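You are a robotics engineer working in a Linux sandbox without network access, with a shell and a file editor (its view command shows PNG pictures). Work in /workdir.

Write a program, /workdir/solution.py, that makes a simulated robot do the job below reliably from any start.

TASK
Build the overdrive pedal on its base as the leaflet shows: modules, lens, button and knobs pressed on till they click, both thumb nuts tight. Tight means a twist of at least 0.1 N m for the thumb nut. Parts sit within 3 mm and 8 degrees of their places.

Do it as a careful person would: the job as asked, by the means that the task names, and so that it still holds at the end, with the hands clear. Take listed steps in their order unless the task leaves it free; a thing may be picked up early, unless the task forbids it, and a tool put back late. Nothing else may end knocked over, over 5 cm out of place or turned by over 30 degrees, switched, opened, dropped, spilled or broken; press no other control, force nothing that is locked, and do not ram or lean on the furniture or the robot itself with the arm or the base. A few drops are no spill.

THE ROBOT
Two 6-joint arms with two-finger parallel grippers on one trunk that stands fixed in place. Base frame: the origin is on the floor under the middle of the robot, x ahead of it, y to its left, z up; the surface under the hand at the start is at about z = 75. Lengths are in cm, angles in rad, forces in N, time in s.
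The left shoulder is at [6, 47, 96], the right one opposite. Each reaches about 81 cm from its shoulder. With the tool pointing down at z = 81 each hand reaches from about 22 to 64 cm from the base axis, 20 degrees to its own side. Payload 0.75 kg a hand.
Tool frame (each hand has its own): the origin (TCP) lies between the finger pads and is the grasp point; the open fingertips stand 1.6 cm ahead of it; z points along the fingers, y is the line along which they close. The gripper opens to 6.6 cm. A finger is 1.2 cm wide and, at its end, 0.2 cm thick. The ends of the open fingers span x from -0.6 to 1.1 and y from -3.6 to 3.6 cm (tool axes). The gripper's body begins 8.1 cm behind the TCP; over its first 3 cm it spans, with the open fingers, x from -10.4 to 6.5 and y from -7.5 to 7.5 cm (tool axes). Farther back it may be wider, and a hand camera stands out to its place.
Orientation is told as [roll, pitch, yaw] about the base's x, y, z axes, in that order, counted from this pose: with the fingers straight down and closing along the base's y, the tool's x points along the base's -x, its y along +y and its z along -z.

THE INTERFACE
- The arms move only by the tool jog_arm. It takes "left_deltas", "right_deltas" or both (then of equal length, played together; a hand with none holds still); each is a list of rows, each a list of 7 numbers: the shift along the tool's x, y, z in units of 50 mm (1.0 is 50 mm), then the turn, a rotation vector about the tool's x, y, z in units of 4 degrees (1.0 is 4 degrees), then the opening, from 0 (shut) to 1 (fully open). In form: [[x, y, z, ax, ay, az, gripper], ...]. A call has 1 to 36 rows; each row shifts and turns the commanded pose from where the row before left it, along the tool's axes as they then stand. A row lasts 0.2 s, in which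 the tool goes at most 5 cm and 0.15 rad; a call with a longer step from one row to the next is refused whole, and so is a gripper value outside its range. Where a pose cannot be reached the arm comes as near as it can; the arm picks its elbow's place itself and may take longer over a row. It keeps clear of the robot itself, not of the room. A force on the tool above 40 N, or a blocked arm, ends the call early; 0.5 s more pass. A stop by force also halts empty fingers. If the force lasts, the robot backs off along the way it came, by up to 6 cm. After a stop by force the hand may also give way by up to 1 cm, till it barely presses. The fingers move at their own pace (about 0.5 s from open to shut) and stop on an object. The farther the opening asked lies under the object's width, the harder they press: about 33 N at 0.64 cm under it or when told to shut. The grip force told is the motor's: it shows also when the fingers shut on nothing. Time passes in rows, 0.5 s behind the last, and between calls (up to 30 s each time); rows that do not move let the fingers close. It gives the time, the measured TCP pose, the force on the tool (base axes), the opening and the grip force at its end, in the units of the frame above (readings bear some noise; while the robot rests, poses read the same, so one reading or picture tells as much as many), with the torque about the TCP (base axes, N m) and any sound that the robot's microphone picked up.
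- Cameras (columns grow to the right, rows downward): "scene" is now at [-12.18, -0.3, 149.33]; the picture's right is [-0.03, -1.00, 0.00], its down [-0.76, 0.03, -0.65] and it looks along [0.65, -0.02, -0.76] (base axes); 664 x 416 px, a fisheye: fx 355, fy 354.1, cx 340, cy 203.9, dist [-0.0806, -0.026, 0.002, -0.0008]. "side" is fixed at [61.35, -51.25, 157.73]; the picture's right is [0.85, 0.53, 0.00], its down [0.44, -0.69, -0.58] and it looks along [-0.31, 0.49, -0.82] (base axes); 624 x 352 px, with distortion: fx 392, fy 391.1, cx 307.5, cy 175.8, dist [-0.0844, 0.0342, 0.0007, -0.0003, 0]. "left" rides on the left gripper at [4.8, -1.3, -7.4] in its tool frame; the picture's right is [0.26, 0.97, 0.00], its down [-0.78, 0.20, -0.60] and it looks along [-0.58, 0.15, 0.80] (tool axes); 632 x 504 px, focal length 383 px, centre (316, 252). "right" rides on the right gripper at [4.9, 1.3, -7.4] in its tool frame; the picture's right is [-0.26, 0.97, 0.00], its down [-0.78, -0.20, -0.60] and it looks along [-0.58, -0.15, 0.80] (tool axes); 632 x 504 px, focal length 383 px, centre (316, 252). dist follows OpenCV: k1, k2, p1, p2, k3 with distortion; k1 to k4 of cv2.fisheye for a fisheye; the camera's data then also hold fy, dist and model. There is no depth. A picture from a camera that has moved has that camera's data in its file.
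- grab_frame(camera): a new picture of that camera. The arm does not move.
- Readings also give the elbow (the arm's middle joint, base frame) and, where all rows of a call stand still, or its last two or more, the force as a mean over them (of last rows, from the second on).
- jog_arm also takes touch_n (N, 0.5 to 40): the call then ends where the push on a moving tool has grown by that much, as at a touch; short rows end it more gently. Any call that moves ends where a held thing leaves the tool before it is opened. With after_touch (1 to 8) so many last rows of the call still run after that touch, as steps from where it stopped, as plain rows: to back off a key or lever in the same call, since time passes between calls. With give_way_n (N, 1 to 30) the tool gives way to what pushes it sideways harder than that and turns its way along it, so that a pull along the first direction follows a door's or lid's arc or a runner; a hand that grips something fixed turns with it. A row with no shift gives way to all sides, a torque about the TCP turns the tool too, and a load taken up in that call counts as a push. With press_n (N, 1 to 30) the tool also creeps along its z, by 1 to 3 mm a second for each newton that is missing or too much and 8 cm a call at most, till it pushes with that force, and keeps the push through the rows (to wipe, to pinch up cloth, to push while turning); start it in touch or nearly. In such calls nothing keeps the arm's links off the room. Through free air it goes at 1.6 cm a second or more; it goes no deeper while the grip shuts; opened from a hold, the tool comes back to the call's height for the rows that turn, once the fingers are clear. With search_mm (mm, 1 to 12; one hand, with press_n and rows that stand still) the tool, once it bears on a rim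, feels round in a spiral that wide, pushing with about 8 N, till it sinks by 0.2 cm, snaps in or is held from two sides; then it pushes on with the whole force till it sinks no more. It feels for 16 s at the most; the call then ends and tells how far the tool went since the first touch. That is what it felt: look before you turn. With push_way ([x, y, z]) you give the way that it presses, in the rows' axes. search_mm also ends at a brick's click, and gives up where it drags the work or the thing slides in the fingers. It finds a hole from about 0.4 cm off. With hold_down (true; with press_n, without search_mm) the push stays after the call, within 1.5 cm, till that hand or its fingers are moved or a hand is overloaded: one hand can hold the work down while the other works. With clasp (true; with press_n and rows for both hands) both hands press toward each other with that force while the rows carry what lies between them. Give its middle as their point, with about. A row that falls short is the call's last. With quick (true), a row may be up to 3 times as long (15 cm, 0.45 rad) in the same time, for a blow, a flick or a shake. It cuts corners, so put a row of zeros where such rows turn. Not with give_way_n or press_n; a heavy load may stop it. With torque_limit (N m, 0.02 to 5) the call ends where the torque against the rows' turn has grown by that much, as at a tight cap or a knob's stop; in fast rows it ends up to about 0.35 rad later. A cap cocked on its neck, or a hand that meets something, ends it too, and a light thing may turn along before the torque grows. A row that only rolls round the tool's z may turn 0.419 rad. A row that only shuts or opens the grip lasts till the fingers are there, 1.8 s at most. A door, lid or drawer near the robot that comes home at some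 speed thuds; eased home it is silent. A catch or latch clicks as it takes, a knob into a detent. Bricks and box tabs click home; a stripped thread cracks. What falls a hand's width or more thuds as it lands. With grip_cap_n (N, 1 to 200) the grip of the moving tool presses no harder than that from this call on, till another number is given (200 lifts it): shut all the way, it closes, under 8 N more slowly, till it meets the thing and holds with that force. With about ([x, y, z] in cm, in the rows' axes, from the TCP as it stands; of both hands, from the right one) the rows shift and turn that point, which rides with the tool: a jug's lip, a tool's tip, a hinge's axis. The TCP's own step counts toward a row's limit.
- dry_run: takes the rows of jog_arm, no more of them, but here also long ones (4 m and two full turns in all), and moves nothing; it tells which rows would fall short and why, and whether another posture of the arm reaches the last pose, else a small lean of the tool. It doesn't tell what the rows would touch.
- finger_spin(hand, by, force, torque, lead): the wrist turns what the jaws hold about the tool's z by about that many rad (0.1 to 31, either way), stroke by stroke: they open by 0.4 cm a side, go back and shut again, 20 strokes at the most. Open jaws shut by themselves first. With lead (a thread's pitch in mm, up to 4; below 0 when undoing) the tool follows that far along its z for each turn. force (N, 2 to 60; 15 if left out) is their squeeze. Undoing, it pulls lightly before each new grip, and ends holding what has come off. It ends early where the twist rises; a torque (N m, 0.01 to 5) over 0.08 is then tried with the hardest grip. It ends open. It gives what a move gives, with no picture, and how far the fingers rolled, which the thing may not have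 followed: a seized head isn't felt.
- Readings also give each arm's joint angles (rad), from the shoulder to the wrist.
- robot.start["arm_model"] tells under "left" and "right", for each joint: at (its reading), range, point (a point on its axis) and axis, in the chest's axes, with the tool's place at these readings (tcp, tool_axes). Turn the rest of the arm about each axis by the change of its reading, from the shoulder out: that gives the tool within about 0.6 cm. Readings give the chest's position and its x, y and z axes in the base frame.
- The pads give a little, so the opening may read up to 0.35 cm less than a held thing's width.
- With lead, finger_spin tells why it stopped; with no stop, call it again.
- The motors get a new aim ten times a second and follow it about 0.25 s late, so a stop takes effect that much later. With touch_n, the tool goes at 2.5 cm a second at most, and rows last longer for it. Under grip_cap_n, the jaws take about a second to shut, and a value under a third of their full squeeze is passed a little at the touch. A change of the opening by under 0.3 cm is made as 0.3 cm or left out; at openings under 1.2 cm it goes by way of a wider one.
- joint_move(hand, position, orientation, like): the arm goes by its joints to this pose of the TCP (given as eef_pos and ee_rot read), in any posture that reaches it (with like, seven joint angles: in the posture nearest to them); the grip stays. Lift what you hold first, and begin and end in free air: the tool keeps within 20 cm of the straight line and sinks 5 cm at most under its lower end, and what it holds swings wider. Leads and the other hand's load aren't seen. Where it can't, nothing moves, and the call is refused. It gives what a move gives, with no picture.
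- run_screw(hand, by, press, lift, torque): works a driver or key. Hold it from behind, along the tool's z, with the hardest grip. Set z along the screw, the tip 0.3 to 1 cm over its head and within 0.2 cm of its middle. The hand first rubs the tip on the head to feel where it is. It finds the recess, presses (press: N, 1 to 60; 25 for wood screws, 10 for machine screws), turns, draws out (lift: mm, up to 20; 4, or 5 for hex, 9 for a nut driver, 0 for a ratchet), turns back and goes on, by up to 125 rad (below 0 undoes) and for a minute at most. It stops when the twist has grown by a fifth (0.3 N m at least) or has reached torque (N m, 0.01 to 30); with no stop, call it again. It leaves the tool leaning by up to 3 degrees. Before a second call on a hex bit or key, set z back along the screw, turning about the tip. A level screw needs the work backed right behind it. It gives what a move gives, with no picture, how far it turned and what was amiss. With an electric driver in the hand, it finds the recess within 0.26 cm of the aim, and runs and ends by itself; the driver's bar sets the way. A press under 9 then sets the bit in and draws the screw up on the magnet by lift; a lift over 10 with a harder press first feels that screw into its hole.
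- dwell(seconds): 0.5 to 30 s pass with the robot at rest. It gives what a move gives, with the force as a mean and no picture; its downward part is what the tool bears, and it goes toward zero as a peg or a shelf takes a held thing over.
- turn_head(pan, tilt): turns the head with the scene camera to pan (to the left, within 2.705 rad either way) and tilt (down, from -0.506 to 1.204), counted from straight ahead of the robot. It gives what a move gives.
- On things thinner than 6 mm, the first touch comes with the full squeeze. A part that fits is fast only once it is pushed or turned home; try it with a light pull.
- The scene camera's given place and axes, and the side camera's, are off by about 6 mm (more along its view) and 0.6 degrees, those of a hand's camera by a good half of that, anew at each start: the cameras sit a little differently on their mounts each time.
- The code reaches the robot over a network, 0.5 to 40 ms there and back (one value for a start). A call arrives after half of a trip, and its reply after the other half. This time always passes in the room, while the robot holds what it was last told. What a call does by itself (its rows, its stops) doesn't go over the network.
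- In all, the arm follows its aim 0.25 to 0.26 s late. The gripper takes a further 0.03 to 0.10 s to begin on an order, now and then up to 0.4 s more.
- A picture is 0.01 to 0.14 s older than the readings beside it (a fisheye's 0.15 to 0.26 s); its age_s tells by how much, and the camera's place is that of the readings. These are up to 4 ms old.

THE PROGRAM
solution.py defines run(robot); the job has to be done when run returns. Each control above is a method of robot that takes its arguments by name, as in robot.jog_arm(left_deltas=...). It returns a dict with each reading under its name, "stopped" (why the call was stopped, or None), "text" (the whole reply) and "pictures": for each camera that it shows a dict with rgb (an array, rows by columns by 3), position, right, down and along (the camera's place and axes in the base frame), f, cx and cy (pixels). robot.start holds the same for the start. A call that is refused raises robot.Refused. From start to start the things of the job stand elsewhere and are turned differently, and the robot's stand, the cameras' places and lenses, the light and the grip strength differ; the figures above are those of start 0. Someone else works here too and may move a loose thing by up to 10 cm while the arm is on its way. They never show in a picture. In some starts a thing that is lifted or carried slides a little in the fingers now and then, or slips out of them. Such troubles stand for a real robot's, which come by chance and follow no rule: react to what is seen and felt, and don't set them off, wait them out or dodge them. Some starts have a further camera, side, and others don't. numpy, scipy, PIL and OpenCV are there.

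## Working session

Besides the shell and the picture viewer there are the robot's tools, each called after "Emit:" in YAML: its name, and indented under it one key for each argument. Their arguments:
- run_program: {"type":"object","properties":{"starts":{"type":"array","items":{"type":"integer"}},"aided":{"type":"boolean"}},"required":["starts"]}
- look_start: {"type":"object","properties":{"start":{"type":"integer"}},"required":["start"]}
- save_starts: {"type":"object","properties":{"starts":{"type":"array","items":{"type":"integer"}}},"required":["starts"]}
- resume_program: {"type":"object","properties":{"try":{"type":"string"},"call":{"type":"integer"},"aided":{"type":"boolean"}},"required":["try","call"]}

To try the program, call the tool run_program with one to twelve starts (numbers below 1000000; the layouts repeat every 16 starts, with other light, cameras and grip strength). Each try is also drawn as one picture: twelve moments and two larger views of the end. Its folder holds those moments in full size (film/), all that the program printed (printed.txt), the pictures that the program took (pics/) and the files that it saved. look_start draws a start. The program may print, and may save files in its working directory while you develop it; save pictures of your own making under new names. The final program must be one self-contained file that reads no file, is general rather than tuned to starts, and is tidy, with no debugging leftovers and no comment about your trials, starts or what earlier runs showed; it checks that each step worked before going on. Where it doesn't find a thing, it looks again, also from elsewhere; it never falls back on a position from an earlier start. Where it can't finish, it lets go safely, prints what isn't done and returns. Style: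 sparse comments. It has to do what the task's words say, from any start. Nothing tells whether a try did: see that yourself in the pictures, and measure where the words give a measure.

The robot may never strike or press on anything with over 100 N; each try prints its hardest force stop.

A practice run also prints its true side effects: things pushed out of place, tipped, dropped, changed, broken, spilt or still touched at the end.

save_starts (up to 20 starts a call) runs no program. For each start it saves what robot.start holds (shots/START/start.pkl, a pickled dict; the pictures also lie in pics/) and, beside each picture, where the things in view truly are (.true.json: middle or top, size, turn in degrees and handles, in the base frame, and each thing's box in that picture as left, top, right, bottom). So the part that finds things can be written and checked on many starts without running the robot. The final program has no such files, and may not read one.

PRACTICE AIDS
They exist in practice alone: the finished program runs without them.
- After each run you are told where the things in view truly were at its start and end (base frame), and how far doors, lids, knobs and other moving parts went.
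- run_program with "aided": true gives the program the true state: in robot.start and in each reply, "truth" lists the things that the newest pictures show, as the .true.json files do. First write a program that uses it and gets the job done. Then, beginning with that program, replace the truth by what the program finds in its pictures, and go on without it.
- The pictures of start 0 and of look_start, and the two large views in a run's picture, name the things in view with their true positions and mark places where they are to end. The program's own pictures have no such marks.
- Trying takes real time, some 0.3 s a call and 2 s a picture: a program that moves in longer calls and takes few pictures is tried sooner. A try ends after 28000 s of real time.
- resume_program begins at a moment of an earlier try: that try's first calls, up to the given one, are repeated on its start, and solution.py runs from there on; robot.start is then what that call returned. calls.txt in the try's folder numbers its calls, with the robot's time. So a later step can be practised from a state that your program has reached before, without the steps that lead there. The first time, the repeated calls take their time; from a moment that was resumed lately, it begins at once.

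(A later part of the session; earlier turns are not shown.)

```bash
cd /workdir; cat dev/src/c_vision.py
```

```text
# ---------------------------------------------------------------- fitting shapes to pictures

def sample(image, uv):
    uv = uv.astype(np.float32)
    return cv2.remap(image, uv[..., 0], uv[..., 1], cv2.INTER_LINEAR, borderMode=cv2.BORDER_REPLICATE)


def ramp(x, low, high):
    return np.clip((x - low) / (high - low), 0, 1)


def tints(rgb):
    logs = np.log(rgb + 6)
    return logs[..., 0] - logs[..., 1], logs[..., 2] - logs[..., 1]


def mat_tint(rgb):
    """The tint of the grey-green mat in a picture, or None; it serves as the white balance."""
    small = cv2.resize(rgb, None, fx=0.25, fy=0.25, interpolation=cv2.INTER_AREA).astype(np.float32)
    a, b = tints(small[small[..., 1] > 45])
    green = (a < -0.03) & (a > -0.35) & (b < 0.1) & (b > -0.4) & (a + b < -0.13)
    if green.sum() < 800:
        return None
    a, b = a[green], b[green]
    near = abs(a - np.median(a)) < 0.03
    return np.array([np.median(a[near]), np.median(b[near])]) if near.sum() > 500 else None


# hue, its leeway, and the saturation from which a colour counts
HUES = {"wood": (-60, 22, 0.17), "brass": (-74, 17, 0.4), "yellow": (-82, 17, 0.35), "orange": (-42, 20, 0.4),
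        "red": (-7, 17, 0.45), "green": (-142, 25, 0.35), "blue": (112, 30, 0.35)}
RING = {"white": 0.4, "black": 0.7}


class View:
    """A picture with its camera's pose, and the shapes (in the camera's frame) that may hide things in it."""

    def __init__(self, rgb, f, centre, pose, screens, balance):
        self.rgb, self.f, self.centre, self.pose, self.screens, self.balance = rgb, f, centre, pose, screens, balance
        self.size = np.array(rgb.shape[1::-1])
        self.maps, self.whole, self.light, self.doubt = {}, self, None, 0.15

    def cut(self, low, high, shrink=1):
        """A part of the picture, or a smaller copy, as a view of its own."""
        low = np.clip(low, 0, self.size - 16).astype(int)
        high = np.clip(high, low + 16, self.size).astype(int)
        rgb = cv2.resize(self.rgb[low[1]:high[1], low[0]:high[0]], None, fx=1 / shrink, fy=1 / shrink, interpolation=cv2.INTER_AREA)
        part = View(rgb, self.f / shrink, (self.centre - low + 0.5) / shrink - 0.5, self.pose, self.screens, self.balance)
        part.whole, part.doubt = self.whole, self.doubt
        return part

    def around(self, point, radius):
        p = apply(inv(self.pose), point)
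        reach = 1.3 * radius * self.f / max(p[2] - radius / 2, 2) + 12
        return self.cut(self.pixel(p) - reach, self.pixel(p) + reach)

    def brightness(self):
        """How bright the mat is in the whole picture."""
        if self.light is None:
            small = self.cut((0, 0), self.size, 4)
            (a, b), bright = np.array(tints(small.map("smooth"))) - self.balance[:, None, None], small.rgb.max(2)
            mat = (abs(a) < 0.04) & (abs(b) < 0.1) & (bright > 35) & (small.map("clear") > 0)
            self.light = np.median(bright[mat]) if mat.sum() > 200 else 90
        return self.light

    def map(self, name):
        if name not in self.maps:
            self.maps[name] = np.float32(self._make(name))
        return self.maps[name]

    def _make(self, name):
        if name == "smooth":
            return cv2.GaussianBlur(self.rgb.astype(np.float32), (0, 0), 0.6)
        smooth = self.map("smooth")
        if name == "clear":
            clear = np.ones(self.size[::-1], np.uint8)
            for shape, T, grow in self.screens:
                for corners in shape.corners:
                    self.fill(clear, apply(T, corners + grow * unit(corners - corners.mean(0))), 0)
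            return clear
        if name == "edges":
            soft = cv2.GaussianBlur(smooth, (0, 0), 0.7)
            scale = (2.5 + 0.04 * soft.mean(2))[..., None] * 8
            gx, gy = cv2.Sobel(soft, -1, 1, 0) / scale, cv2.Sobel(soft, -1, 0, 1) / scale
            xx, xy, yy = (gx * gx).sum(2), (gx * gy).sum(2), (gy * gy).sum(2)
            field = np.dstack([xx - yy, 2 * xy]) / (xx + yy + np.sqrt(xx + yy) + 0.3)[..., None]
            return field * self.map("clear")[..., None]
        if name == "knots":
            edges, blur = self.map("edges"), self.f / 55
            return 6 * (cv2.GaussianBlur(norm(edges, axis=2), (0, 0), blur) - norm(cv2.GaussianBlur(edges, (0, 0), blur), axis=2))
        if name == "tone":
            a, b = tints(cv2.GaussianBlur(smooth, (0, 0), 0.7))
            return np.stack([a - self.balance[0] - 0.15, b - self.balance[1] - 0.05, smooth.max(2) / self.whole.brightness()])
        a, b, bright = self.map("tone")
        colour, hue = np.hypot(a, b), np.arctan2(b, a) / DEG
        if name in HUES:
            centre, leeway, least = HUES[name]
            return ramp(colour, 0.6 * least, 1.4 * least) * ramp(abs(wrap(hue - centre, 360)), 1.5 * leeway, 0.7 * leeway)
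        grey = ramp(a, -0.11, -0.04) * ramp(a, 0.22, 0.12)
        if name == "mat":
            return ramp(abs(a + 0.14), 0.1, 0.05) * ramp(abs(b + 0.1), 0.26, 0.16)
        if name == "black":
            return ramp(bright, 0.7, 0.4) * ramp(colour, 0.45, 0.25) * np.maximum(grey, ramp(bright, 0.2, 0.1))
        if name == "navy":
            return ramp(bright, 1.1, 0.7) * ramp(b - 0.4 * a, 0.04, 0.14) * ramp(colour, 0.8, 0.55)
        if name == "cream":
            return grey * ramp(b, -0.03, -0.1) * ramp(b, -0.65, -0.45) * ramp(bright, 0.25, 0.5)
        return grey * ramp(b, -0.34, -0.18) * ramp(b, 0.3, 0.2) * ramp(bright, 0.4, 0.7)

    def pixel(self, points):
        return points[..., :2] / np.maximum(points[..., 2:], 0.5) * self.f + self.centre

    def fill(self, image, corners, value, origin=0):
        """Draws the convex solid with these corners (camera frame)."""
        ahead = corners[:, 2] > 0.6
        if ahead.any() and not ahead.all():
            a, b = corners[ahead][:, None], corners[~ahead][None]
            cuts = a + (b - a) * (a[..., 2:] - 0.6) / (a[..., 2:] - b[..., 2:])
            corners = np.vstack([corners[ahead], cuts.reshape(-1, 3)])
        if ahead.any():
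            hull = cv2.convexHull(((self.pixel(corners) - origin) * 16).astype(np.int32))
            cv2.fillConvexPoly(image, hull, value, shift=4)

    def on_plane(self, uv, z):
        ray = self.pose[:3, :3] @ np.r_[(uv - self.centre) / self.f, 1]
        return self.pose[:3, 3] + ray * (z - self.pose[2, 3]) / min(ray[2], -0.02)

    def shows(self, points, others=(), border=5):
        """Which points (camera frame) are inside the picture and not hidden."""
        uv = self.pixel(points)
        seen = (points[:, 2] > 2) & ((uv > border) & (uv < self.size - 1 - border)).all(1)
        for shape, T, grow in self.screens + list(others):
            if seen.any():
                back = inv(T)
                seen[seen] = ~shape.hides(back[:3, 3], apply(back, points[seen]), grow)
        return seen

    def window(self, name, low, size):
        image = self.map(name)
        out = np.zeros((size[1], size[0]) + image.shape[2:], np.float32)
        a, b = np.clip(low, 0, self.size), np.clip(low + size, 0, self.size)
        if (b > a).all():
            out[a[1] - low[1]:b[1] - low[1], a[0] - low[0]:b[0] - low[0]] = image[a[1]:b[1], a[0]:b[0]]
        return out

    def match(self, shape, pose, radius):
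        """How well a shape's edges and colours match the picture, for shifts of up to radius pixels."""
        T = inv(self.pose) @ pose
        trace, nothing = Trace(self, shape, T, bare=True), np.zeros((2 * radius + 1,) * 2, np.float32)
        if len(trace.uv) < 8 or apply(T, shape.middle)[2] < 3:
            return nothing
        low = np.maximum(trace.uv.min(0).astype(int) - 5, -radius)
        size = np.minimum(trace.uv.max(0).astype(int) + 6, self.size + radius) - low
        if (size < 4).any():
            return nothing
        at = np.round(trace.uv - low).astype(int)
        inside = ((at >= 0) & (at < size)).all(1)
        nx, ny = trace.normal.T
        stencil = np.zeros((size[1], size[0], 2), np.float32)
        np.add.at(stencil, (at[inside, 1], at[inside, 0]),
                  (np.c_[nx * nx - ny * ny, 2 * nx * ny] * trace.weight[:, None] / trace.weight.sum())[inside])
        frame = low - radius, size + 2 * radius
        score = cv2.matchTemplate(self.window("edges", *frame), stencil, cv2.TM_CCORR)
        labels = np.full(size[::-1], 255, np.uint8)
        for corners, paint in zip(shape.corners, shape.paints):
            self.fill(labels, apply(T, corners), paint, low)
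        paints, clear = np.bincount(labels.ravel(), minlength=256)[:255], self.window("clear", *frame)
        for paint in np.flatnonzero(paints):
            body = np.uint8(labels == paint)
            ring = np.float32(cv2.dilate(body, np.ones((9, 9))) - cv2.dilate(body, np.ones((3, 3))))
            stencil = np.float32(body / body.sum() - RING.get(PAINTS[paint], 1) * ring / (ring.sum() + 1))
            score += (cv2.matchTemplate(self.window(PAINTS[paint], *frame) * clear, stencil, cv2.TM_CCORR)
                      * 0.6 * np.sqrt(paints[paint]) / np.sqrt(paints).sum())
        return score

    def scan(self, shape, pose, radius):
        """The best match when the shape slides at its height, and its pose there."""
        _, best, _, spot = cv2.minMaxLoc(self.match(shape, pose, radius))
        centre = apply(pose, shape.middle)
        return best, shift(*self.on_plane(self.pixel(apply(inv(self.pose), centre)) + spot - radius, centre[2]) - centre) @ pose

    def blobs(self, name, least):
        """Centres and areas of the patches of a colour."""
        mask = cv2.morphologyEx(np.uint8(self.map(name) * self.map("clear") > 0.5), cv2.MORPH_OPEN, np.ones((2, 2)))
        _, _, stats, centres = cv2.connectedComponentsWithStats(mask)
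        return [(c, area) for c, area in zip(centres[1:], stats[1:, 4]) if area >= least]


def slide(views, shape, pose, reach):
    """Slides a shape at its height, by up to reach, to where it matches all the views best."""
    steps = np.arange(-reach, reach + 0.01, 0.06)
    moves, total = np.stack(np.meshgrid(steps, steps, [0]), -1)[:, :, 0], 0
    for view in views:
        uv = view.pixel(apply(inv(view.pose), apply(pose, shape.middle) + moves))
        uv -= uv[len(steps) // 2, len(steps) // 2]
        radius = int(min(abs(uv).max(), 80)) + 1
        total += sample(cv2.dilate(view.match(shape, pose, radius), np.ones((3, 3))), uv + radius)
    return total.max() / len(views), shift(*moves.reshape(-1, 3)[total.argmax()]) @ pose


class Trace:
    """The visible edge points of a shape in one view, and the picture's edges near them."""

    def __init__(self, view, shape, T, others=(), bare=False):
        self.view, self.shape = view, shape
        P, along, out, weight, paint = shape.outline(inv(T)[:3, 3])
        index = np.flatnonzero(weight > 0)
        index = index[~shape.hides(inv(T)[:3, 3], P[index]) & (apply(T, P[index])[:, 2] > 2)]
        whole = weight[index].sum()
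        self.index = index = index if bare else index[view.shows(apply(T, P[index]), others)]
        self.share = weight[index].sum() / (whole + 1e-9)
        self.points, self.paint = P[index], paint[index].astype(int)
        self.uv = view.pixel(apply(T, self.points))
        run = (view.pixel(apply(T, self.points + 0.01 * along[index])) - self.uv) * 100
        self.along = unit(run)
        self.normal = self.along[:, ::-1] * (1, -1)
        outward = ((view.pixel(apply(T, self.points + 0.01 * out[index])) - self.uv) * self.normal).sum(1)
        self.normal[outward < 0] *= -1
        self.rim = abs(outward) > 1e-9
        self.weight = weight[index] * np.minimum(1, norm(run, axis=1) * min(shape.step, 0.15) / 3)

    def search(self, reach, keep=5):
        """Finds the strongest colour steps across each edge point, within reach pixels."""
        s = np.arange(-reach - 1, reach + 1.1, 0.5)
        line = self.uv[:, None] + s[:, None] * self.normal[:, None]
        if not len(line):
            self.offset = self.strength = np.zeros((0, keep))
            return self
        colour = sum(sample(self.view.map("smooth"), line + k * self.along[:, None]) for k in (-1, 0, 1)) / 3
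        step = norm(colour[:, 2:] - colour[:, :-2], axis=2)
        level = colour[:, 1:-1].mean(2)
        a, b, c = step[:, :-2], step[:, 1:-1], step[:, 2:]
        contrast = b / (2.5 + 0.05 * level[:, 1:-1])
        strength = np.where((b > a) & (b >= c), contrast ** 2 / (1 + contrast ** 2) * (1 + 0.25 * np.log1p(contrast)), 0)
        for paint in np.unique(self.paint[self.rim]):
            if PAINTS[paint] not in ("metal", "chrome", "white"):
                rows = self.rim & (self.paint == paint)
                like = np.pad(sample(self.view.map(PAINTS[paint]), line[rows]), ((0, 0), (3, 3)), "edge")
                strength[rows] *= np.clip(0.7 + 0.6 * (like[:, :-10] - like[:, 10:]), 0.2, 1.15)
        offset = s[2:-2] + 0.25 * (a - c) / np.minimum(a - 2 * b + c, -1e-6) * (strength > 0)
        best = np.argsort(-strength * np.exp(-0.5 * (offset / reach) ** 2), axis=1)[:, :keep]
        self.offset, self.strength = np.take_along_axis(offset, best, 1), np.take_along_axis(strength, best, 1)
        return self

    def pull(self, T, width):
        """The misfit in pixels, its slope for a twist of the shape, and how far each point is trusted."""
        Q = apply(T, self.points)
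        at = ((self.view.pixel(Q) - self.uv) * self.normal).sum(1)
        miss = self.offset - at[:, None]
        belief = self.strength ** 2 / (1 + (miss / width) ** 2) ** 2
        best = belief.argmax(1)[:, None]
        miss = np.take_along_axis(miss, best, 1)[:, 0]
        trust = np.take_along_axis(np.minimum(self.strength, 1), best, 1)[:, 0] / (1 + (miss / width) ** 2) ** 2
        g = np.c_[self.normal, -(self.normal * Q[:, :2]).sum(1) / Q[:, 2]] * self.view.f / Q[:, 2:] @ T[:3, :3]
        return miss, np.c_[g, np.cross(self.points, g)], trust

    def support(self, T):
        """The share of the visible edges that the picture bears out."""
        return (self.pull(T, 1.5)[2] * self.weight).sum() / (self.weight.sum() + 3)


class Fit:
    """Moves shapes until their edges lie on those of the pictures.

    terms lists (view, shape); place(x) gives each shape's pose in its camera's frame; x has the prior spread sigma.
    """

    def __init__(self, terms, place, sigma, reach=(6, 3), x=None, hiding=lambda view: []):
        sigma = np.asarray(sigma, float)
        x = np.zeros(len(sigma)) if x is None else x
        for width in reach:
            poses = place(x)
            self.traces = [Trace(view, shape, T, hiding(view) + [(s, U, 0) for (v, s), U in zip(terms, poses) if v is view and U is not T])
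                           .search(width) for (view, shape), T in zip(terms, poses)]
            backs = [inv(T) for T in poses]
            chain = slope(lambda y: np.array([untwist(B @ T) for B, T in zip(backs, place(y))]), x)[1]
            for soft in np.geomspace(max(width * 0.6, 1), max(width * 0.2, 0.8), 6):
                self.info, push = np.zeros((len(x), len(x))), -x / sigma ** 2
                for trace, T, C in zip(self.traces, place(x), chain):
                    miss, J, trust = trace.pull(T, soft)
                    weighted = J.T * (trace.weight * trust / (0.4 + 0.35 * soft) ** 2)
                    self.info += C.T @ weighted @ J @ C
                    push += C.T @ weighted @ miss
                self.cov = inv(self.info + np.diag(sigma ** -2.0))
                x = x + self.cov @ push
        self.x, self.poses = x, place(x)
        self.support = [trace.support(T) for trace, T in zip(self.traces, self.poses)]
        self.seen = [trace.weight.sum() for trace in self.traces]
```

```bash
cd /workdir; cat dev/src/d_arm.py
```

```text
# ---------------------------------------------------------------- the arms

class Trouble(Exception):
    """A step did not go as planned."""


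def hand_pose(yaw, pitch=0.0):
    """Fingers down, the camera looking toward yaw; pitch swings the fingers that way."""
    return turn(Z * yaw) @ turn(Y * (np.pi - pitch))


class Arm:
    JOINTS = [0, 1, 3, 4, 5, 6]
    FRICTION = np.array([4.7, 11, 8, 2.5, 2.5, 4]) * 1e-3    # how far a joint trails its aim
    SAG = np.array([0, -6, -3, 0, 0, 0]) * 1e-3
    STIFFNESS = np.array([44, 182, 220, 28, 80, 10]) * 100   # N cm per rad
    PLAY = np.array([1, 1, 1, 1.5, 2, 7]) * 1e-3
    WOBBLE = np.array([1, 1, 1.5, 1.5, 2, 3]) * 1e-3         # what the calibration cannot foresee
    # errors: joint offsets, bending under weight, play in the gears, the shoulder's and the flange's pose
    USUAL = np.r_[np.zeros(6), 0, -0.008, -0.017, 0, -0.008, 0, -PLAY * (0.8, 0.5, 0.5, 0.5, 0.8, 0.9), np.zeros(12)]
    SPREAD = np.r_[0.02, 0.025, 0.03, 0.045, 0.045, 0.06, 1e-4, 0.008, 0.01, 0.012, 0.012, 0.01, PLAY * 0.5,
                   0.15, 0.15, 0.15, 0.006, 0.006, 0.002, 0.15, 0.1, 0.2, 0.005, 0.005, 0.005]

    def __init__(self, robot, name):
        self.robot, self.name, self.side = robot, name, 1 if name == "left" else -1
        model, start = robot.start["arm_model"][name], robot.start
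        chest = axes_pose(start["chest position"], start["chest axes"])
        self.at, self.range = (np.array(model[key])[self.JOINTS] for key in ("at", "range"))
        self.pivots = apply(chest, np.array(model["point"])[self.JOINTS])
        self.axes = unit(np.array(model["axis"])[self.JOINTS] @ chest[:3, :3].T)
        self.flange = chest @ axes_pose(model["tcp"], model["tool_axes"])
        self.shoulder = self.pivots[1]
        self.upper, self.fore, self.reach = norm(np.diff(np.vstack([self.pivots[[1, 2, 4]], self.flange[:3, 3]]), axis=0), axis=1)
        self.zero = 0
        self.zero = self.at - self.rough_joints(self.flange)
        self.errors, self.slack, self.trim = self.USUAL.copy(), np.zeros(6), np.eye(4)
        self.q, self.opening, self.held, self.hold = self.at, 6.6, None, None
        self.read(start)
        self.lag, self.friction = self.SAG.copy(), self.FRICTION.copy()
        self.aim, self.anchored = self.q + self.lag, False
        picture = start["pictures"][name]
        self.mount = inv(self.chain(self.q)[0]) @ axes_pose(picture["position"], [picture[k] for k in ("right", "down", "along")])
        self.balance = np.array([-0.12, -0.13])

    def chain(self, q):
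        """The tool's pose as the motors tell it, and each joint's axis and a point on it."""
        T, axes, pivots = np.eye(4), np.empty((6, 3)), np.empty((6, 3))
        for i, (axis, pivot, angle) in enumerate(zip(self.axes, self.pivots, q - self.at)):
            axes[i], pivots[i] = T[:3, :3] @ axis, T[:3, :3] @ pivot + T[:3, 3]
            step = turn(axis * angle)
            step[:3, 3] = pivot - step[:3, :3] @ pivot
            T = T @ step
        return T @ self.flange, axes, pivots

    def tool(self, q=None, slack=None, errors=None):
        """Where the tool truly is."""
        q, slack = (self.q if q is None else q), (self.slack if slack is None else slack)
        e = self.errors if errors is None else errors
        T, axes, pivots = self.chain(q)
        arm = apply(T, np.array([-1.5, 0, -10])) - pivots
        lever = (axes[:, 0] * arm[:, 1] - axes[:, 1] * arm[:, 0]) / 30
        T = self.chain(q + e[:6] + e[6:12] * lever + e[12:18] * slack)[0]
        T = shift(*self.shoulder) @ twist(e[18:24]) @ shift(*-self.shoulder) @ T @ twist(e[24:])
        return self.trim @ T if errors is None else T

    def stretch(self, T):
        return norm(T[:3, 3] - self.reach * T[:3, 2] - self.shoulder)

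    def rough_joints(self, T):
        wrist = T[:3, 3] - self.reach * T[:3, 2] - self.shoulder
        d, a, b = np.clip(norm(wrist), 5, self.upper + self.fore - 0.01), self.upper, self.fore
        waist = np.arctan2(wrist[1], wrist[0])
        shoulder = np.arccos(wrist[2] / norm(wrist)) - np.arccos((a * a + d * d - b * b) / (2 * a * d))
        elbow = np.pi - np.arccos((a * a + b * b - d * d) / (2 * a * b))
        M = (turn(Z * waist) @ turn(Y * (shoulder + elbow))).T @ T
        roll, spin = np.arctan2(M[1, 2], M[0, 2]), np.arctan2(M[2, 1], -M[2, 0])
        return np.array([-self.side * waist, shoulder, elbow, -self.side * roll, lean(M), -self.side * spin]) + self.zero

    def reaches(self, T, stretch=58.8, spare=0.1):
        q = self.rough_joints(T) - self.errors[:6]
        return (24 < self.stretch(T) < stretch and q[4] > 0.3 and abs(q[3]) < 1.7
                and (q > self.range[:, 0] + spare).all() and (q < self.range[:, 1] - spare).all())

    def refine(self, T, q, pose_of):
        for _ in range(8):
            here, axes, pivots = self.chain(q)
            miss = gap(pose_of(q), T)
            J = np.vstack([np.cross(axes, here[:3, 3] - pivots).T, axes.T * 20])
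            q = q + np.linalg.solve(J.T @ J + 1e-3 * np.eye(6), J.T @ (miss * (1, 1, 1, 20, 20, 20)))
            if norm(miss) < 1e-3:
                break
        return q

    def joints(self, T, slack=None):
        return self.refine(T, self.rough_joints(T) - self.errors[:6], lambda q: self.tool(q, slack))

    def read(self, reply):
        roll, pitch, yaw = reply[self.name + "_ee_rot"]
        T = shift(*reply[self.name + "_eef_pos"]) @ turn(Z * yaw) @ turn(Y * pitch) @ turn(X * roll) @ turn(Y * np.pi)
        q = np.array(reply[self.name + "_joint angles"])[self.JOINTS]
        self.q = (q + self.refine(T, q, lambda q: self.chain(q)[0])) / 2
        self.reply, self.width = reply, reply[self.name + "_grip_width"]
        self.force = np.array(reply[self.name + "_wrist_force"])
        if self.held:
            self.held.pose = self.tool() @ self.hold

    def send(self, aims, **options):
        """Plays one row for each aim; tells whether the arm was stopped on the way."""
        poses = [self.chain(q)[0] for q in [self.aim] + list(aims)]
        rows = [[*map(float, untwist(inv(A) @ B) / np.repeat((5, 4 * DEG), 3)), float(np.clip(self.opening / 6.6, 0, 1))]
                for A, B in zip(poses, poses[1:])]
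        for i in range(0, len(rows), 36):
            self.read(self.robot.jog_arm(**{self.name + "_deltas": rows[i:i + 36]}, **options))
            self.aim = aims[min(i + 36, len(aims)) - 1]
            if self.reply["stopped"] or "fell short" in self.reply["text"] or abs(self.aim - self.q).max() > 0.25:
                self.aim = self.q.copy()
                return True
        return False

    def follow(self, path, pace=3.5, free=True, **options):
        """Goes through these joint angles, with the aim ahead by what friction takes, and eases out at the end."""
        knots, steps = [self.q] + list(path), []
        for a, b in zip(knots, knots[1:]):
            poses = [self.chain(a + (b - a) * t)[0] for t in np.linspace(0, 1, 7)]
            moves = np.array([gap(A, B) for A, B in zip(poses, poses[1:])])
            n = int(6 * max(norm(moves[:, :3], axis=1).max() / pace, norm(moves[:, 3:], axis=1).max() / 0.11)) + 1
            steps += [a + (b - a) * (i + 1) / n for i in range(n)]
        last = ([self.q] + steps)[-2]
        steps[-1:] = [last + (steps[-1] - last) * t for t in (0.55, 0.85, 1, 1)]
        start, before, aims, slack = self.q, self.q, [], self.slack
        side = np.clip((self.aim - self.q - self.lag) / self.friction, -1, 1) * (abs(steps[-1] - start) > 5e-4)
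        for q in steps:
            side = np.clip(side + (q - before) / 5e-4, -1, 1)
            slack = np.clip(slack + (q - before) / self.PLAY, -1, 1)
            aims.append(q + self.lag + side * self.friction)
            before = q
        stopped = self.send(aims, **options)
        self.slack = slack if len(path) > 1 or abs(self.q - start).max() > 0.1 else np.clip(self.slack + (self.q - start) / self.PLAY, -1, 1)
        if free and not stopped:
            short = np.clip(steps[-1] - self.q, -0.008, 0.008) * (abs(side) == 1)
            self.lag = np.clip(self.lag + 0.4 * short, self.SAG - 0.02, self.SAG + 0.02)
            self.friction = np.clip(self.friction + 0.15 * short * side, 0.5 * self.FRICTION, 1.6 * self.FRICTION)
        return stopped

    def line(self, T, pace=3.5, **options):
        here = self.tool()
        way = gap(here, T)
        n = int(max(norm(way[:3]) / 1.5, norm(way[3:]) / 0.1)) + 1
        return self.follow([self.joints(nudge(here, way * (i + 1) / n)) for i in range(n)], pace, **options)

    def settle(self, T, close=0.05, tries=6):
        """Creeps up on a pose till the readings agree with it."""
        for _ in range(tries):
            miss = gap(self.tool(), T)
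            if norm(miss[:3] * (1, 1, 0.5)) < close and norm(miss[3:]) < close * 0.25:
                break
            goal = self.joints(T)
            self.follow([self.joints(T, np.clip(self.slack + (goal - self.q) / self.PLAY, -1, 1))])

    def relax(self):
        """Takes the strain off the joints, so that they stay where they are."""
        self.send([self.q + self.lag])

    def grip(self, opening, **options):
        self.opening = opening
        self.send([self.q + self.lag] * 2, **options)

    def push(self, forces, **options):
        """Presses straight down where the tool is, with one force for each row."""
        T, axes, pivots = self.chain(self.q)
        levers = -np.cross(axes, apply(T, np.array([PAD, 0, TIP])) - pivots)[:, 2]
        return self.send([self.q + self.lag + levers * force / self.STIFFNESS for force in forces], **options)

    def pieces(self, T, width):
        """The gripper's shapes and their poses."""
        return [(PALMS[self.side], T)] + [(shapes[s], T @ shift(0, s * width / 2, 0))
                                          for s in (1, -1) for shapes in (FINGERS, KNUCKLES)]

    def bones(self, q):
        pivots = self.chain(q)[2]
        return np.vstack([np.linspace(pivots[1], pivots[2], 7), np.linspace(pivots[2], pivots[4], 9)])


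class Calibration:
    """Finds both arms' errors and the pedal's pose from sightings of the pedal."""

    def __init__(self, arms, pedal):
        self.arms, self.guess, self.sightings = arms, pedal, []
        self.usual = np.r_[Arm.USUAL, Arm.USUAL, np.zeros(4)]
        self.spread = np.r_[Arm.SPREAD, Arm.SPREAD, 3, 3, 0.3, 0.1]
        self.x, self.cov = self.usual.copy(), np.diag(self.spread ** 2)

    def pedal(self, x=None):
        x = (self.x if x is None else x)[-4:]
        return nudge(self.guess, np.r_[x[:3], 0, 0, x[3]])

    def share(self, arm):
        return np.r_[np.arange(30) + 30 * self.arms.index(arm), 60:64]

    def expect(self, arm, q, slack, x):
        return inv(arm.tool(q, slack, x[:30]) @ arm.mount) @ self.pedal(x)

    def linear(self, arm, q, slack):
        x = self.x[self.share(arm)]
        back = inv(self.expect(arm, q, slack, x))
        J = np.zeros((6, len(self.x)))
        J[:, self.share(arm)] = slope(lambda y: untwist(back @ self.expect(arm, q, slack, y)), x)[1]
        wobble = J[:, self.share(arm)[:6]] * Arm.WOBBLE
        return J, wobble @ wobble.T + np.diag([0.03, 0.03, 0.03, 1e-3, 1e-3, 1e-3]) ** 2

    def doubt(self, arm):
        """The covariance of the pedal's pose as this arm's camera will see it now."""
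        J, noise = self.linear(arm, arm.q, arm.slack)
        return noise / 4 if arm.anchored else (J @ self.cov @ J.T + noise) * 2

    def add(self, arm, seen, info):
        error = inv(info / 6 + np.diag(np.repeat((5, 0.3), 3) ** -2.0))
        self.sightings.append([arm, arm.q, arm.slack, seen, error, None])
        for _ in range(3 if len(self.sightings) < 20 else 1):
            H, push = np.diag(self.spread ** -2.0), (self.usual - self.x) / self.spread ** 2
            for sighting in self.sightings:
                arm, q, slack, seen, error, linear = sighting
                if linear is None or len(self.sightings) in (2, 5, 9, 14, 19):
                    sighting[5] = linear = self.linear(arm, q, slack)
                miss = untwist(inv(self.expect(arm, q, slack, self.x[self.share(arm)])) @ seen)
                weight = inv(linear[1] + error)
                if sighting is not self.sightings[-1] or _ or len(self.sightings) >= 20:
                    weight = weight / max(1, miss @ weight @ miss / 15)
                H += linear[0].T @ weight @ linear[0]
                push += linear[0].T @ weight @ miss
            self.cov = inv(H)
            self.x = self.x + self.cov @ push
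        for arm in self.arms:
            arm.errors = self.x[self.share(arm)[:30]]
```

```bash
cd /workdir; cat dev/src/e_bench.py
```

```text
# ---------------------------------------------------------------- the bench: what stands where, and moving among it

class Thing:
    def __init__(self, kind, pose, shape=None):
        self.kind, self.pose, self.shape = kind, pose, (shape or SHAPES[kind]).pack()
        self.fitted = False

    @property
    def centre(self):
        return apply(self.pose, self.shape.middle)


def apart(a, A, b, B, limit):
    """The distance between two posed shapes, if under limit."""
    a.pack(), b.pack()
    if norm(apply(A, a.middle) - apply(B, b.middle)) > a.radius + b.radius + max(limit, 0):
        return limit
    T = inv(B) @ A
    return a.distance(apply(inv(T), b.points), b.distance(apply(T, a.points), limit))


class Bench:
    def __init__(self, robot):
        self.robot = robot
        self.arms = [Arm(robot, "left"), Arm(robot, "right")]
        self.base, self.calibration, self.things = None, None, []
        self.mat = None
        self.wall = np.inf

    def other(self, arm):
        return self.arms[arm is self.arms[0]]

    def level(self, height):
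        return (self.base.pose[2, 3] if self.base else 77) + height

    def room(self, arm, T, width, load=(), skip=(), limit=1.5, planning=False):
        """The least gap between the hand at T, with its load, and anything else."""
        pieces = arm.pieces(T, width) + [(shape, T @ hold) for shape, hold in load]
        other = self.other(arm)
        things = [(t.shape, t.pose) for t in self.things if t.pose is not None and t not in skip and t not in (arm.held, other.held)
                  and norm(t.centre - T[:3, 3]) < t.shape.radius + 26]
        for shape, pose in pieces:
            corners = apply(pose, np.vstack(shape.corners))
            limit = min(limit, corners[:, 2].min() - self.level(TABLE if self.mat else MAT), self.wall - corners[:, 0].max())
            for obstacle, place in things:
                limit = apart(shape, pose, obstacle, place, limit)
            if limit < -0.2:
                return limit
        there = other.tool()
        if norm(there[:3, 3] - T[:3, 3]) < 50 and not planning:
            theirs, bones = other.pieces(there, other.width), other.bones(other.q)
            if other.held:
                theirs.append((other.held.shape, there @ other.hold))
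            mine = arm.bones(arm.rough_joints(T))
            limit = min(limit, norm(mine[:, None] - bones, axis=2).min() - 11,
                        theirs[0][0].distance(apply(inv(there), mine), 9) - 7)
            for shape, pose in pieces:
                limit = min(limit, shape.distance(apply(inv(pose), bones), 9) - 7,
                            *(apart(shape, pose, b, B, 4) - 2 for b, B in theirs))
        return limit

    def raised(self, arm, T, height):
        """The pose lifted to a height, and drawn in toward the shoulder as far as the reach asks."""
        T = shift(0, 0, max(0, height - T[2, 3])) @ T
        inward = unit((arm.shoulder - T[:3, 3]) * (1, 1, 0))
        for _ in range(20):
            if arm.stretch(T) > 59.2:
                T = shift(*inward * 0.5) @ T
        return T

    def route(self, arm, T, width):
        """Joint angles that lead to T with room all the way, or None."""
        load = [(arm.held.shape, arm.hold)] if arm.held else []
        here, goal = arm.tool(), arm.joints(T)
        ends = [(P[:3, 3], self.room(arm, P, width, load) - 0.1) for P in (here, T)]

        def free(path):
            for a, b in zip([arm.q] + path, path):
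                n = int(norm((b - a) * (55, 50, 35, 20, 20, 12)) / 1.5) + 1
                for t in np.random.default_rng(0).permutation(n):
                    P = arm.tool(a + (b - a) * (t + 0.5) / n)
                    need = min(1.0, *(room + 0.12 * norm(P[:3, 3] - p) for p, room in ends))
                    if self.room(arm, P, width, load, limit=1.0) < need:
                        return False
            return True

        if free([goal]):
            return [goal]
        low = max(min(here[2, 3], T[2, 3]), self.level(3))
        for back, rise in itertools.product((0, 7, 14), (1.5, 4, 7, 10, 14, 19)):
            first, last = (self.raised(arm, P, low + rise) for P in (here, T))
            way = [first] + [shift(-back, arm.side * back / 2, 0) @ P for P in (first, last) if back] + [last]
            path = [arm.joints(P) for P in way] + [goal]
            if free(path):
                return path
        return None

    def travel(self, arm, T, opening=None):
        opening = arm.opening if opening is None else opening
        width = arm.width if arm.held else max(opening, arm.width)
        path = self.route(arm, T, width)
        if path is None and self.park(self.other(arm)):
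            path = self.route(arm, T, width)
        if path is None:
            raise Trouble(f"no free way for the {arm.name} arm")
        arm.opening = opening
        if norm(arm.tool()[:3, 3] - T[:3, 3]) > 6:
            arm.trim, arm.anchored = np.eye(4), False
            path[-1] = arm.joints(T)
        if arm.follow(path, 2.5 if arm.held else 3.5):
            raise Trouble(f"the {arm.name} arm was stopped on its way")

    def park(self, arm):
        """Takes an arm out of the other's way; tells whether it moved."""
        T = shift(31, arm.side * 40, self.level(20)) @ hand_pose(-arm.side * 0.3)
        path = None if norm(arm.tool()[:3, 3] - T[:3, 3]) < 3 else self.route(arm, T, arm.width)
        if path:
            arm.follow(path)
        return bool(path)

    def viewpoint(self, arm, target, distance, orientation, ray=17 * DEG):
        """The tool's pose that puts the target in the clear part of the picture."""
        eye = arm.mount[:3, 3]
        spot = eye + distance * unit(np.array([-np.tan(ray), -eye[1] / distance, 1]))
        return shift(*target) @ orientation @ shift(*-spot)

    def look(self, arm, picture=None):
        picture = picture or self.robot.grab_frame(camera=arm.name)["pictures"][arm.name]
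        tool, other = arm.tool(), self.other(arm)
        back = inv(tool @ arm.mount)
        screens = [(shape, back @ T, 0.1 if self.calibration else 0.5) for shape, T in arm.pieces(tool, arm.width)[1:]]
        screens += [(shape, back @ T, 0.25) for shape, T in other.pieces(other.tool(), other.width)]
        centre = np.array([picture["cx"], picture["cy"]]) - 0.5
        return View(picture["rgb"], picture["f"], centre, tool @ arm.mount, screens, arm.balance)

    # -- calibration

    def find_base(self):
        """Looks over the bench till one of the hands sees the base plate."""
        spots = [(x, y, yaw) for yaw in (0, 0.7) for x, y in ((33, 8), (33, 22), (42, 10), (26, 5))]
        for (x, y, yaw), arm in itertools.product(spots, self.arms):
            self.park(self.other(arm))
            self.travel(arm, shift(x, arm.side * y, self.level(24)) @ hand_pose(-arm.side * yaw), 6.6)
            view = self.look(arm)
            tint = mat_tint(view.rgb)
            view.balance = view.balance if tint is None else tint
            guesses = []
            for centre, area in view.blobs("blue", 40):
                p = view.on_plane(centre, self.level(-0.7))
                if 0.3 < area / (2 * view.f / norm(p - view.pose[:3, 3])) ** 2 < 2:
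                    guesses += [view.scan(BASE, shift(*p) @ turn(Z * a) @ shift(-SWITCH, 0, 0), 8)
                                for a in np.arange(0, 360, 5) * DEG]
            if guesses:
                T = max(guesses, key=lambda guess: guess[0])[1]
                fit = Fit([(view, BASE)], lambda d: [inv(view.pose) @ nudge(T, d)], [1.5] * 3 + [0.06] * 3, (10, 6, 4, 3))
                if fit.support[0] > 0.6 and fit.seen[0] > 100:
                    self.base = Thing("base", T, BASE)
                    self.things.append(self.base)
                    self.wall = T[0, 3] + 13
                    return arm
        raise Trouble("the base plate was not found")

    def fit_mount(self, arm, shots):
        """Finds where the camera sits on the gripper, from the fingers' edges in (view, opening) pairs."""
        bare = [(View(v.rgb, v.f, v.centre, None, [], arm.balance), w) for v, w in shots]
        terms = [(view, FINGERS[s]) for view, _ in bare for s in (1, -1)]
        sigma = np.array([0.25, 0.25, 0.35, 0.007, 0.007, 0.007])

        def place(x):
            back = inv(arm.mount @ twist(x))
            return [back @ shift(0, s * w / 2, 0) for _, w in bare for s in (1, -1)]

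        traces = [Trace(view, shape, T) for (view, shape), T in zip(terms, place(np.zeros(6)))]
        shades = [np.log(trace.view.map("smooth").mean(2) + 10) for trace in traces]

        def contrast(x, d):
            total = 0
            for trace, shade, T in zip(traces, shades, place(x)):
                uv, n = trace.view.pixel(apply(T, trace.points[trace.rim])), trace.normal[trace.rim] * d
                total += np.minimum(np.diff(sample(shade, np.stack([uv - n, uv + n])), axis=0), 0.6).sum()
            return total

        x = np.zeros(6)
        for d in (14, 8, 4, 2):
            best = contrast(x, d)
            for _, step in itertools.product(range(4), np.vstack([np.eye(6)[:3], -np.eye(6)[:3]]) * d * 0.012):
                while (score := contrast(x + step, d)) > best:
                    x, best = x + step, score
        fit = Fit(terms, place, sigma, (5, 3, 3), x)
        if np.mean(fit.support) < 0.5:
            raise Trouble(f"the {arm.name} fingers were not made out")
        arm.mount = arm.mount @ twist(fit.x)
        return fit

    def in_way(self, view, but):
        """The parts that may hide others in a view."""
        back = inv(view.pose)
        return [(t.shape, back @ t.pose, 0.05) for t in self.things if t not in but and t.kind in KINDS and t.pose is not None]

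    def anchor(self, arm, view, learn=True):
        """Corrects a view's pose, and the arm's, by what is fixed to the pedal; the calibration learns from it."""
        fixed = self.fixed()
        doubt = np.linalg.cholesky(self.calibration.doubt(arm))
        pedal = inv(view.pose) @ self.base.pose
        blur = norm(doubt[:3], axis=1).max() * view.f / norm(pedal[:3, 3])
        start = np.zeros(6)
        if blur > 6 and len(fixed) == 1:
            turns = np.linspace(-2, 2, 9) * norm(doubt[5])
            found = max((view.scan(BASE, self.base.pose @ turn(Z * a), int(min(3 * blur, 110))) for a in turns),
                        key=lambda guess: guess[0])[1]
            start = np.linalg.solve(doubt, untwist(inv(self.base.pose) @ found))
        inner = [inv(self.base.pose) @ t.pose for t in fixed]
        fit = Fit([(view, t.shape) for t in fixed], lambda x: [pedal @ twist(doubt @ x) @ T for T in inner],
                  np.ones(6), (10, 6, 4, 3) if blur > 4 else (8, 4, 3), start, lambda v: self.in_way(v, fixed))
        self.last = fit
        if sum(fit.seen) < 60 or np.average(fit.support, weights=fit.seen) < 0.5:
            return False
        seen = pedal @ twist(doubt @ fit.x)
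        if learn:
            self.calibration.add(arm, seen, inv(doubt).T @ fit.info @ inv(doubt))
            move = self.calibration.pedal() @ inv(self.base.pose)
            for thing in self.things:
                thing.pose = None if thing.pose is None else move @ thing.pose
        view.pose, view.doubt = self.base.pose @ inv(seen), 0.05
        self.trim(arm, view.pose)
        return True

    def trim(self, arm, camera):
        arm.trim, arm.anchored = camera @ inv(arm.tool(errors=arm.errors) @ arm.mount), True
        arm.read(arm.reply)

    def fixed(self):
        return [t for t in self.things if t is self.base or t.fitted and KINDS[t.kind].big]

    def calibrate(self):
        first = self.find_base()
        self.calibration, views = Calibration(self.arms, self.base.pose), []
        for arm in (first, self.other(first)):
            self.park(self.other(arm))
            shots = []
            for opening in (2.4, 4.2, 6.6):
                self.travel(arm, shift(31 + opening / 2, arm.side * 20, self.level(17)) @ hand_pose(0, -0.2), opening)
                arm.grip(opening)
                shots.append((self.look(arm), arm.width))
            tints_seen = [t for t in (mat_tint(view.rgb) for view, _ in shots) if t is not None]
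            arm.balance = np.median(tints_seen, axis=0) if tints_seen else arm.balance
            self.last = self.fit_mount(arm, shots)
            log('mount', arm.name, self.last.x, np.round(self.last.support, 2), arm.balance)
            taken = []
            for yaw, pitch, distance, along in ((0, 10, 31, 0), (45, 20, 24, 0), (90, 5, 22, 2), (130, 0, 26, 0), (60, 40, 17, -3),
                                                (20, 30, 19, 3), (0, 0, 16, 5), (-45, 0, 24, 2), (-90, 0, 20, 3), (75, 15, 15, 5),
                                                (30, -15, 27, 0)):
                target = self.base.pose[:3, 3] + Y * arm.side * along
                view = self.glance(arm, target, distance, hand_pose(-arm.side * yaw * DEG, pitch * DEG))
                taken += [(view, inv(self.base.pose) @ view.pose)] if view and view.anchored else []
            if len(taken) < 6:
                raise Trouble(f"the {arm.name} camera could not be calibrated")
            views += taken
        for view, pose in views:
            view.pose = self.base.pose @ pose
        return [view for view, _ in views]

    def glance(self, arm, target, distance, orientation, ray=25 * DEG):
        """A view of the target from about this way, or None."""
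        outward = unit((target - arm.shoulder) * (1, 1, 0))
        for tilt, more in itertools.product(np.arange(0, 50, 5) * DEG, (0, 3)):
            T = self.viewpoint(arm, target, distance + more, turn(np.cross(outward, Z) * tilt) @ orientation, ray)
            if arm.reaches(T, 57.5) and self.room(arm, T, 6.6, limit=3) >= 2:
                self.travel(arm, T, 6.6)
                view, arm.anchored = self.look(arm), False
                before = view.pose
                view.anchored = self.anchor(arm, view)
                view.maps.clear()
                log('glance', arm.name, view.anchored, round(tilt / DEG), np.round(self.last.support, 2), np.round(self.last.seen), untwist(inv(inv(before) @ self.base.pose) @ inv(view.pose) @ self.base.pose) * np.repeat((10, 1 / DEG), 3))
                return view
        return None
```

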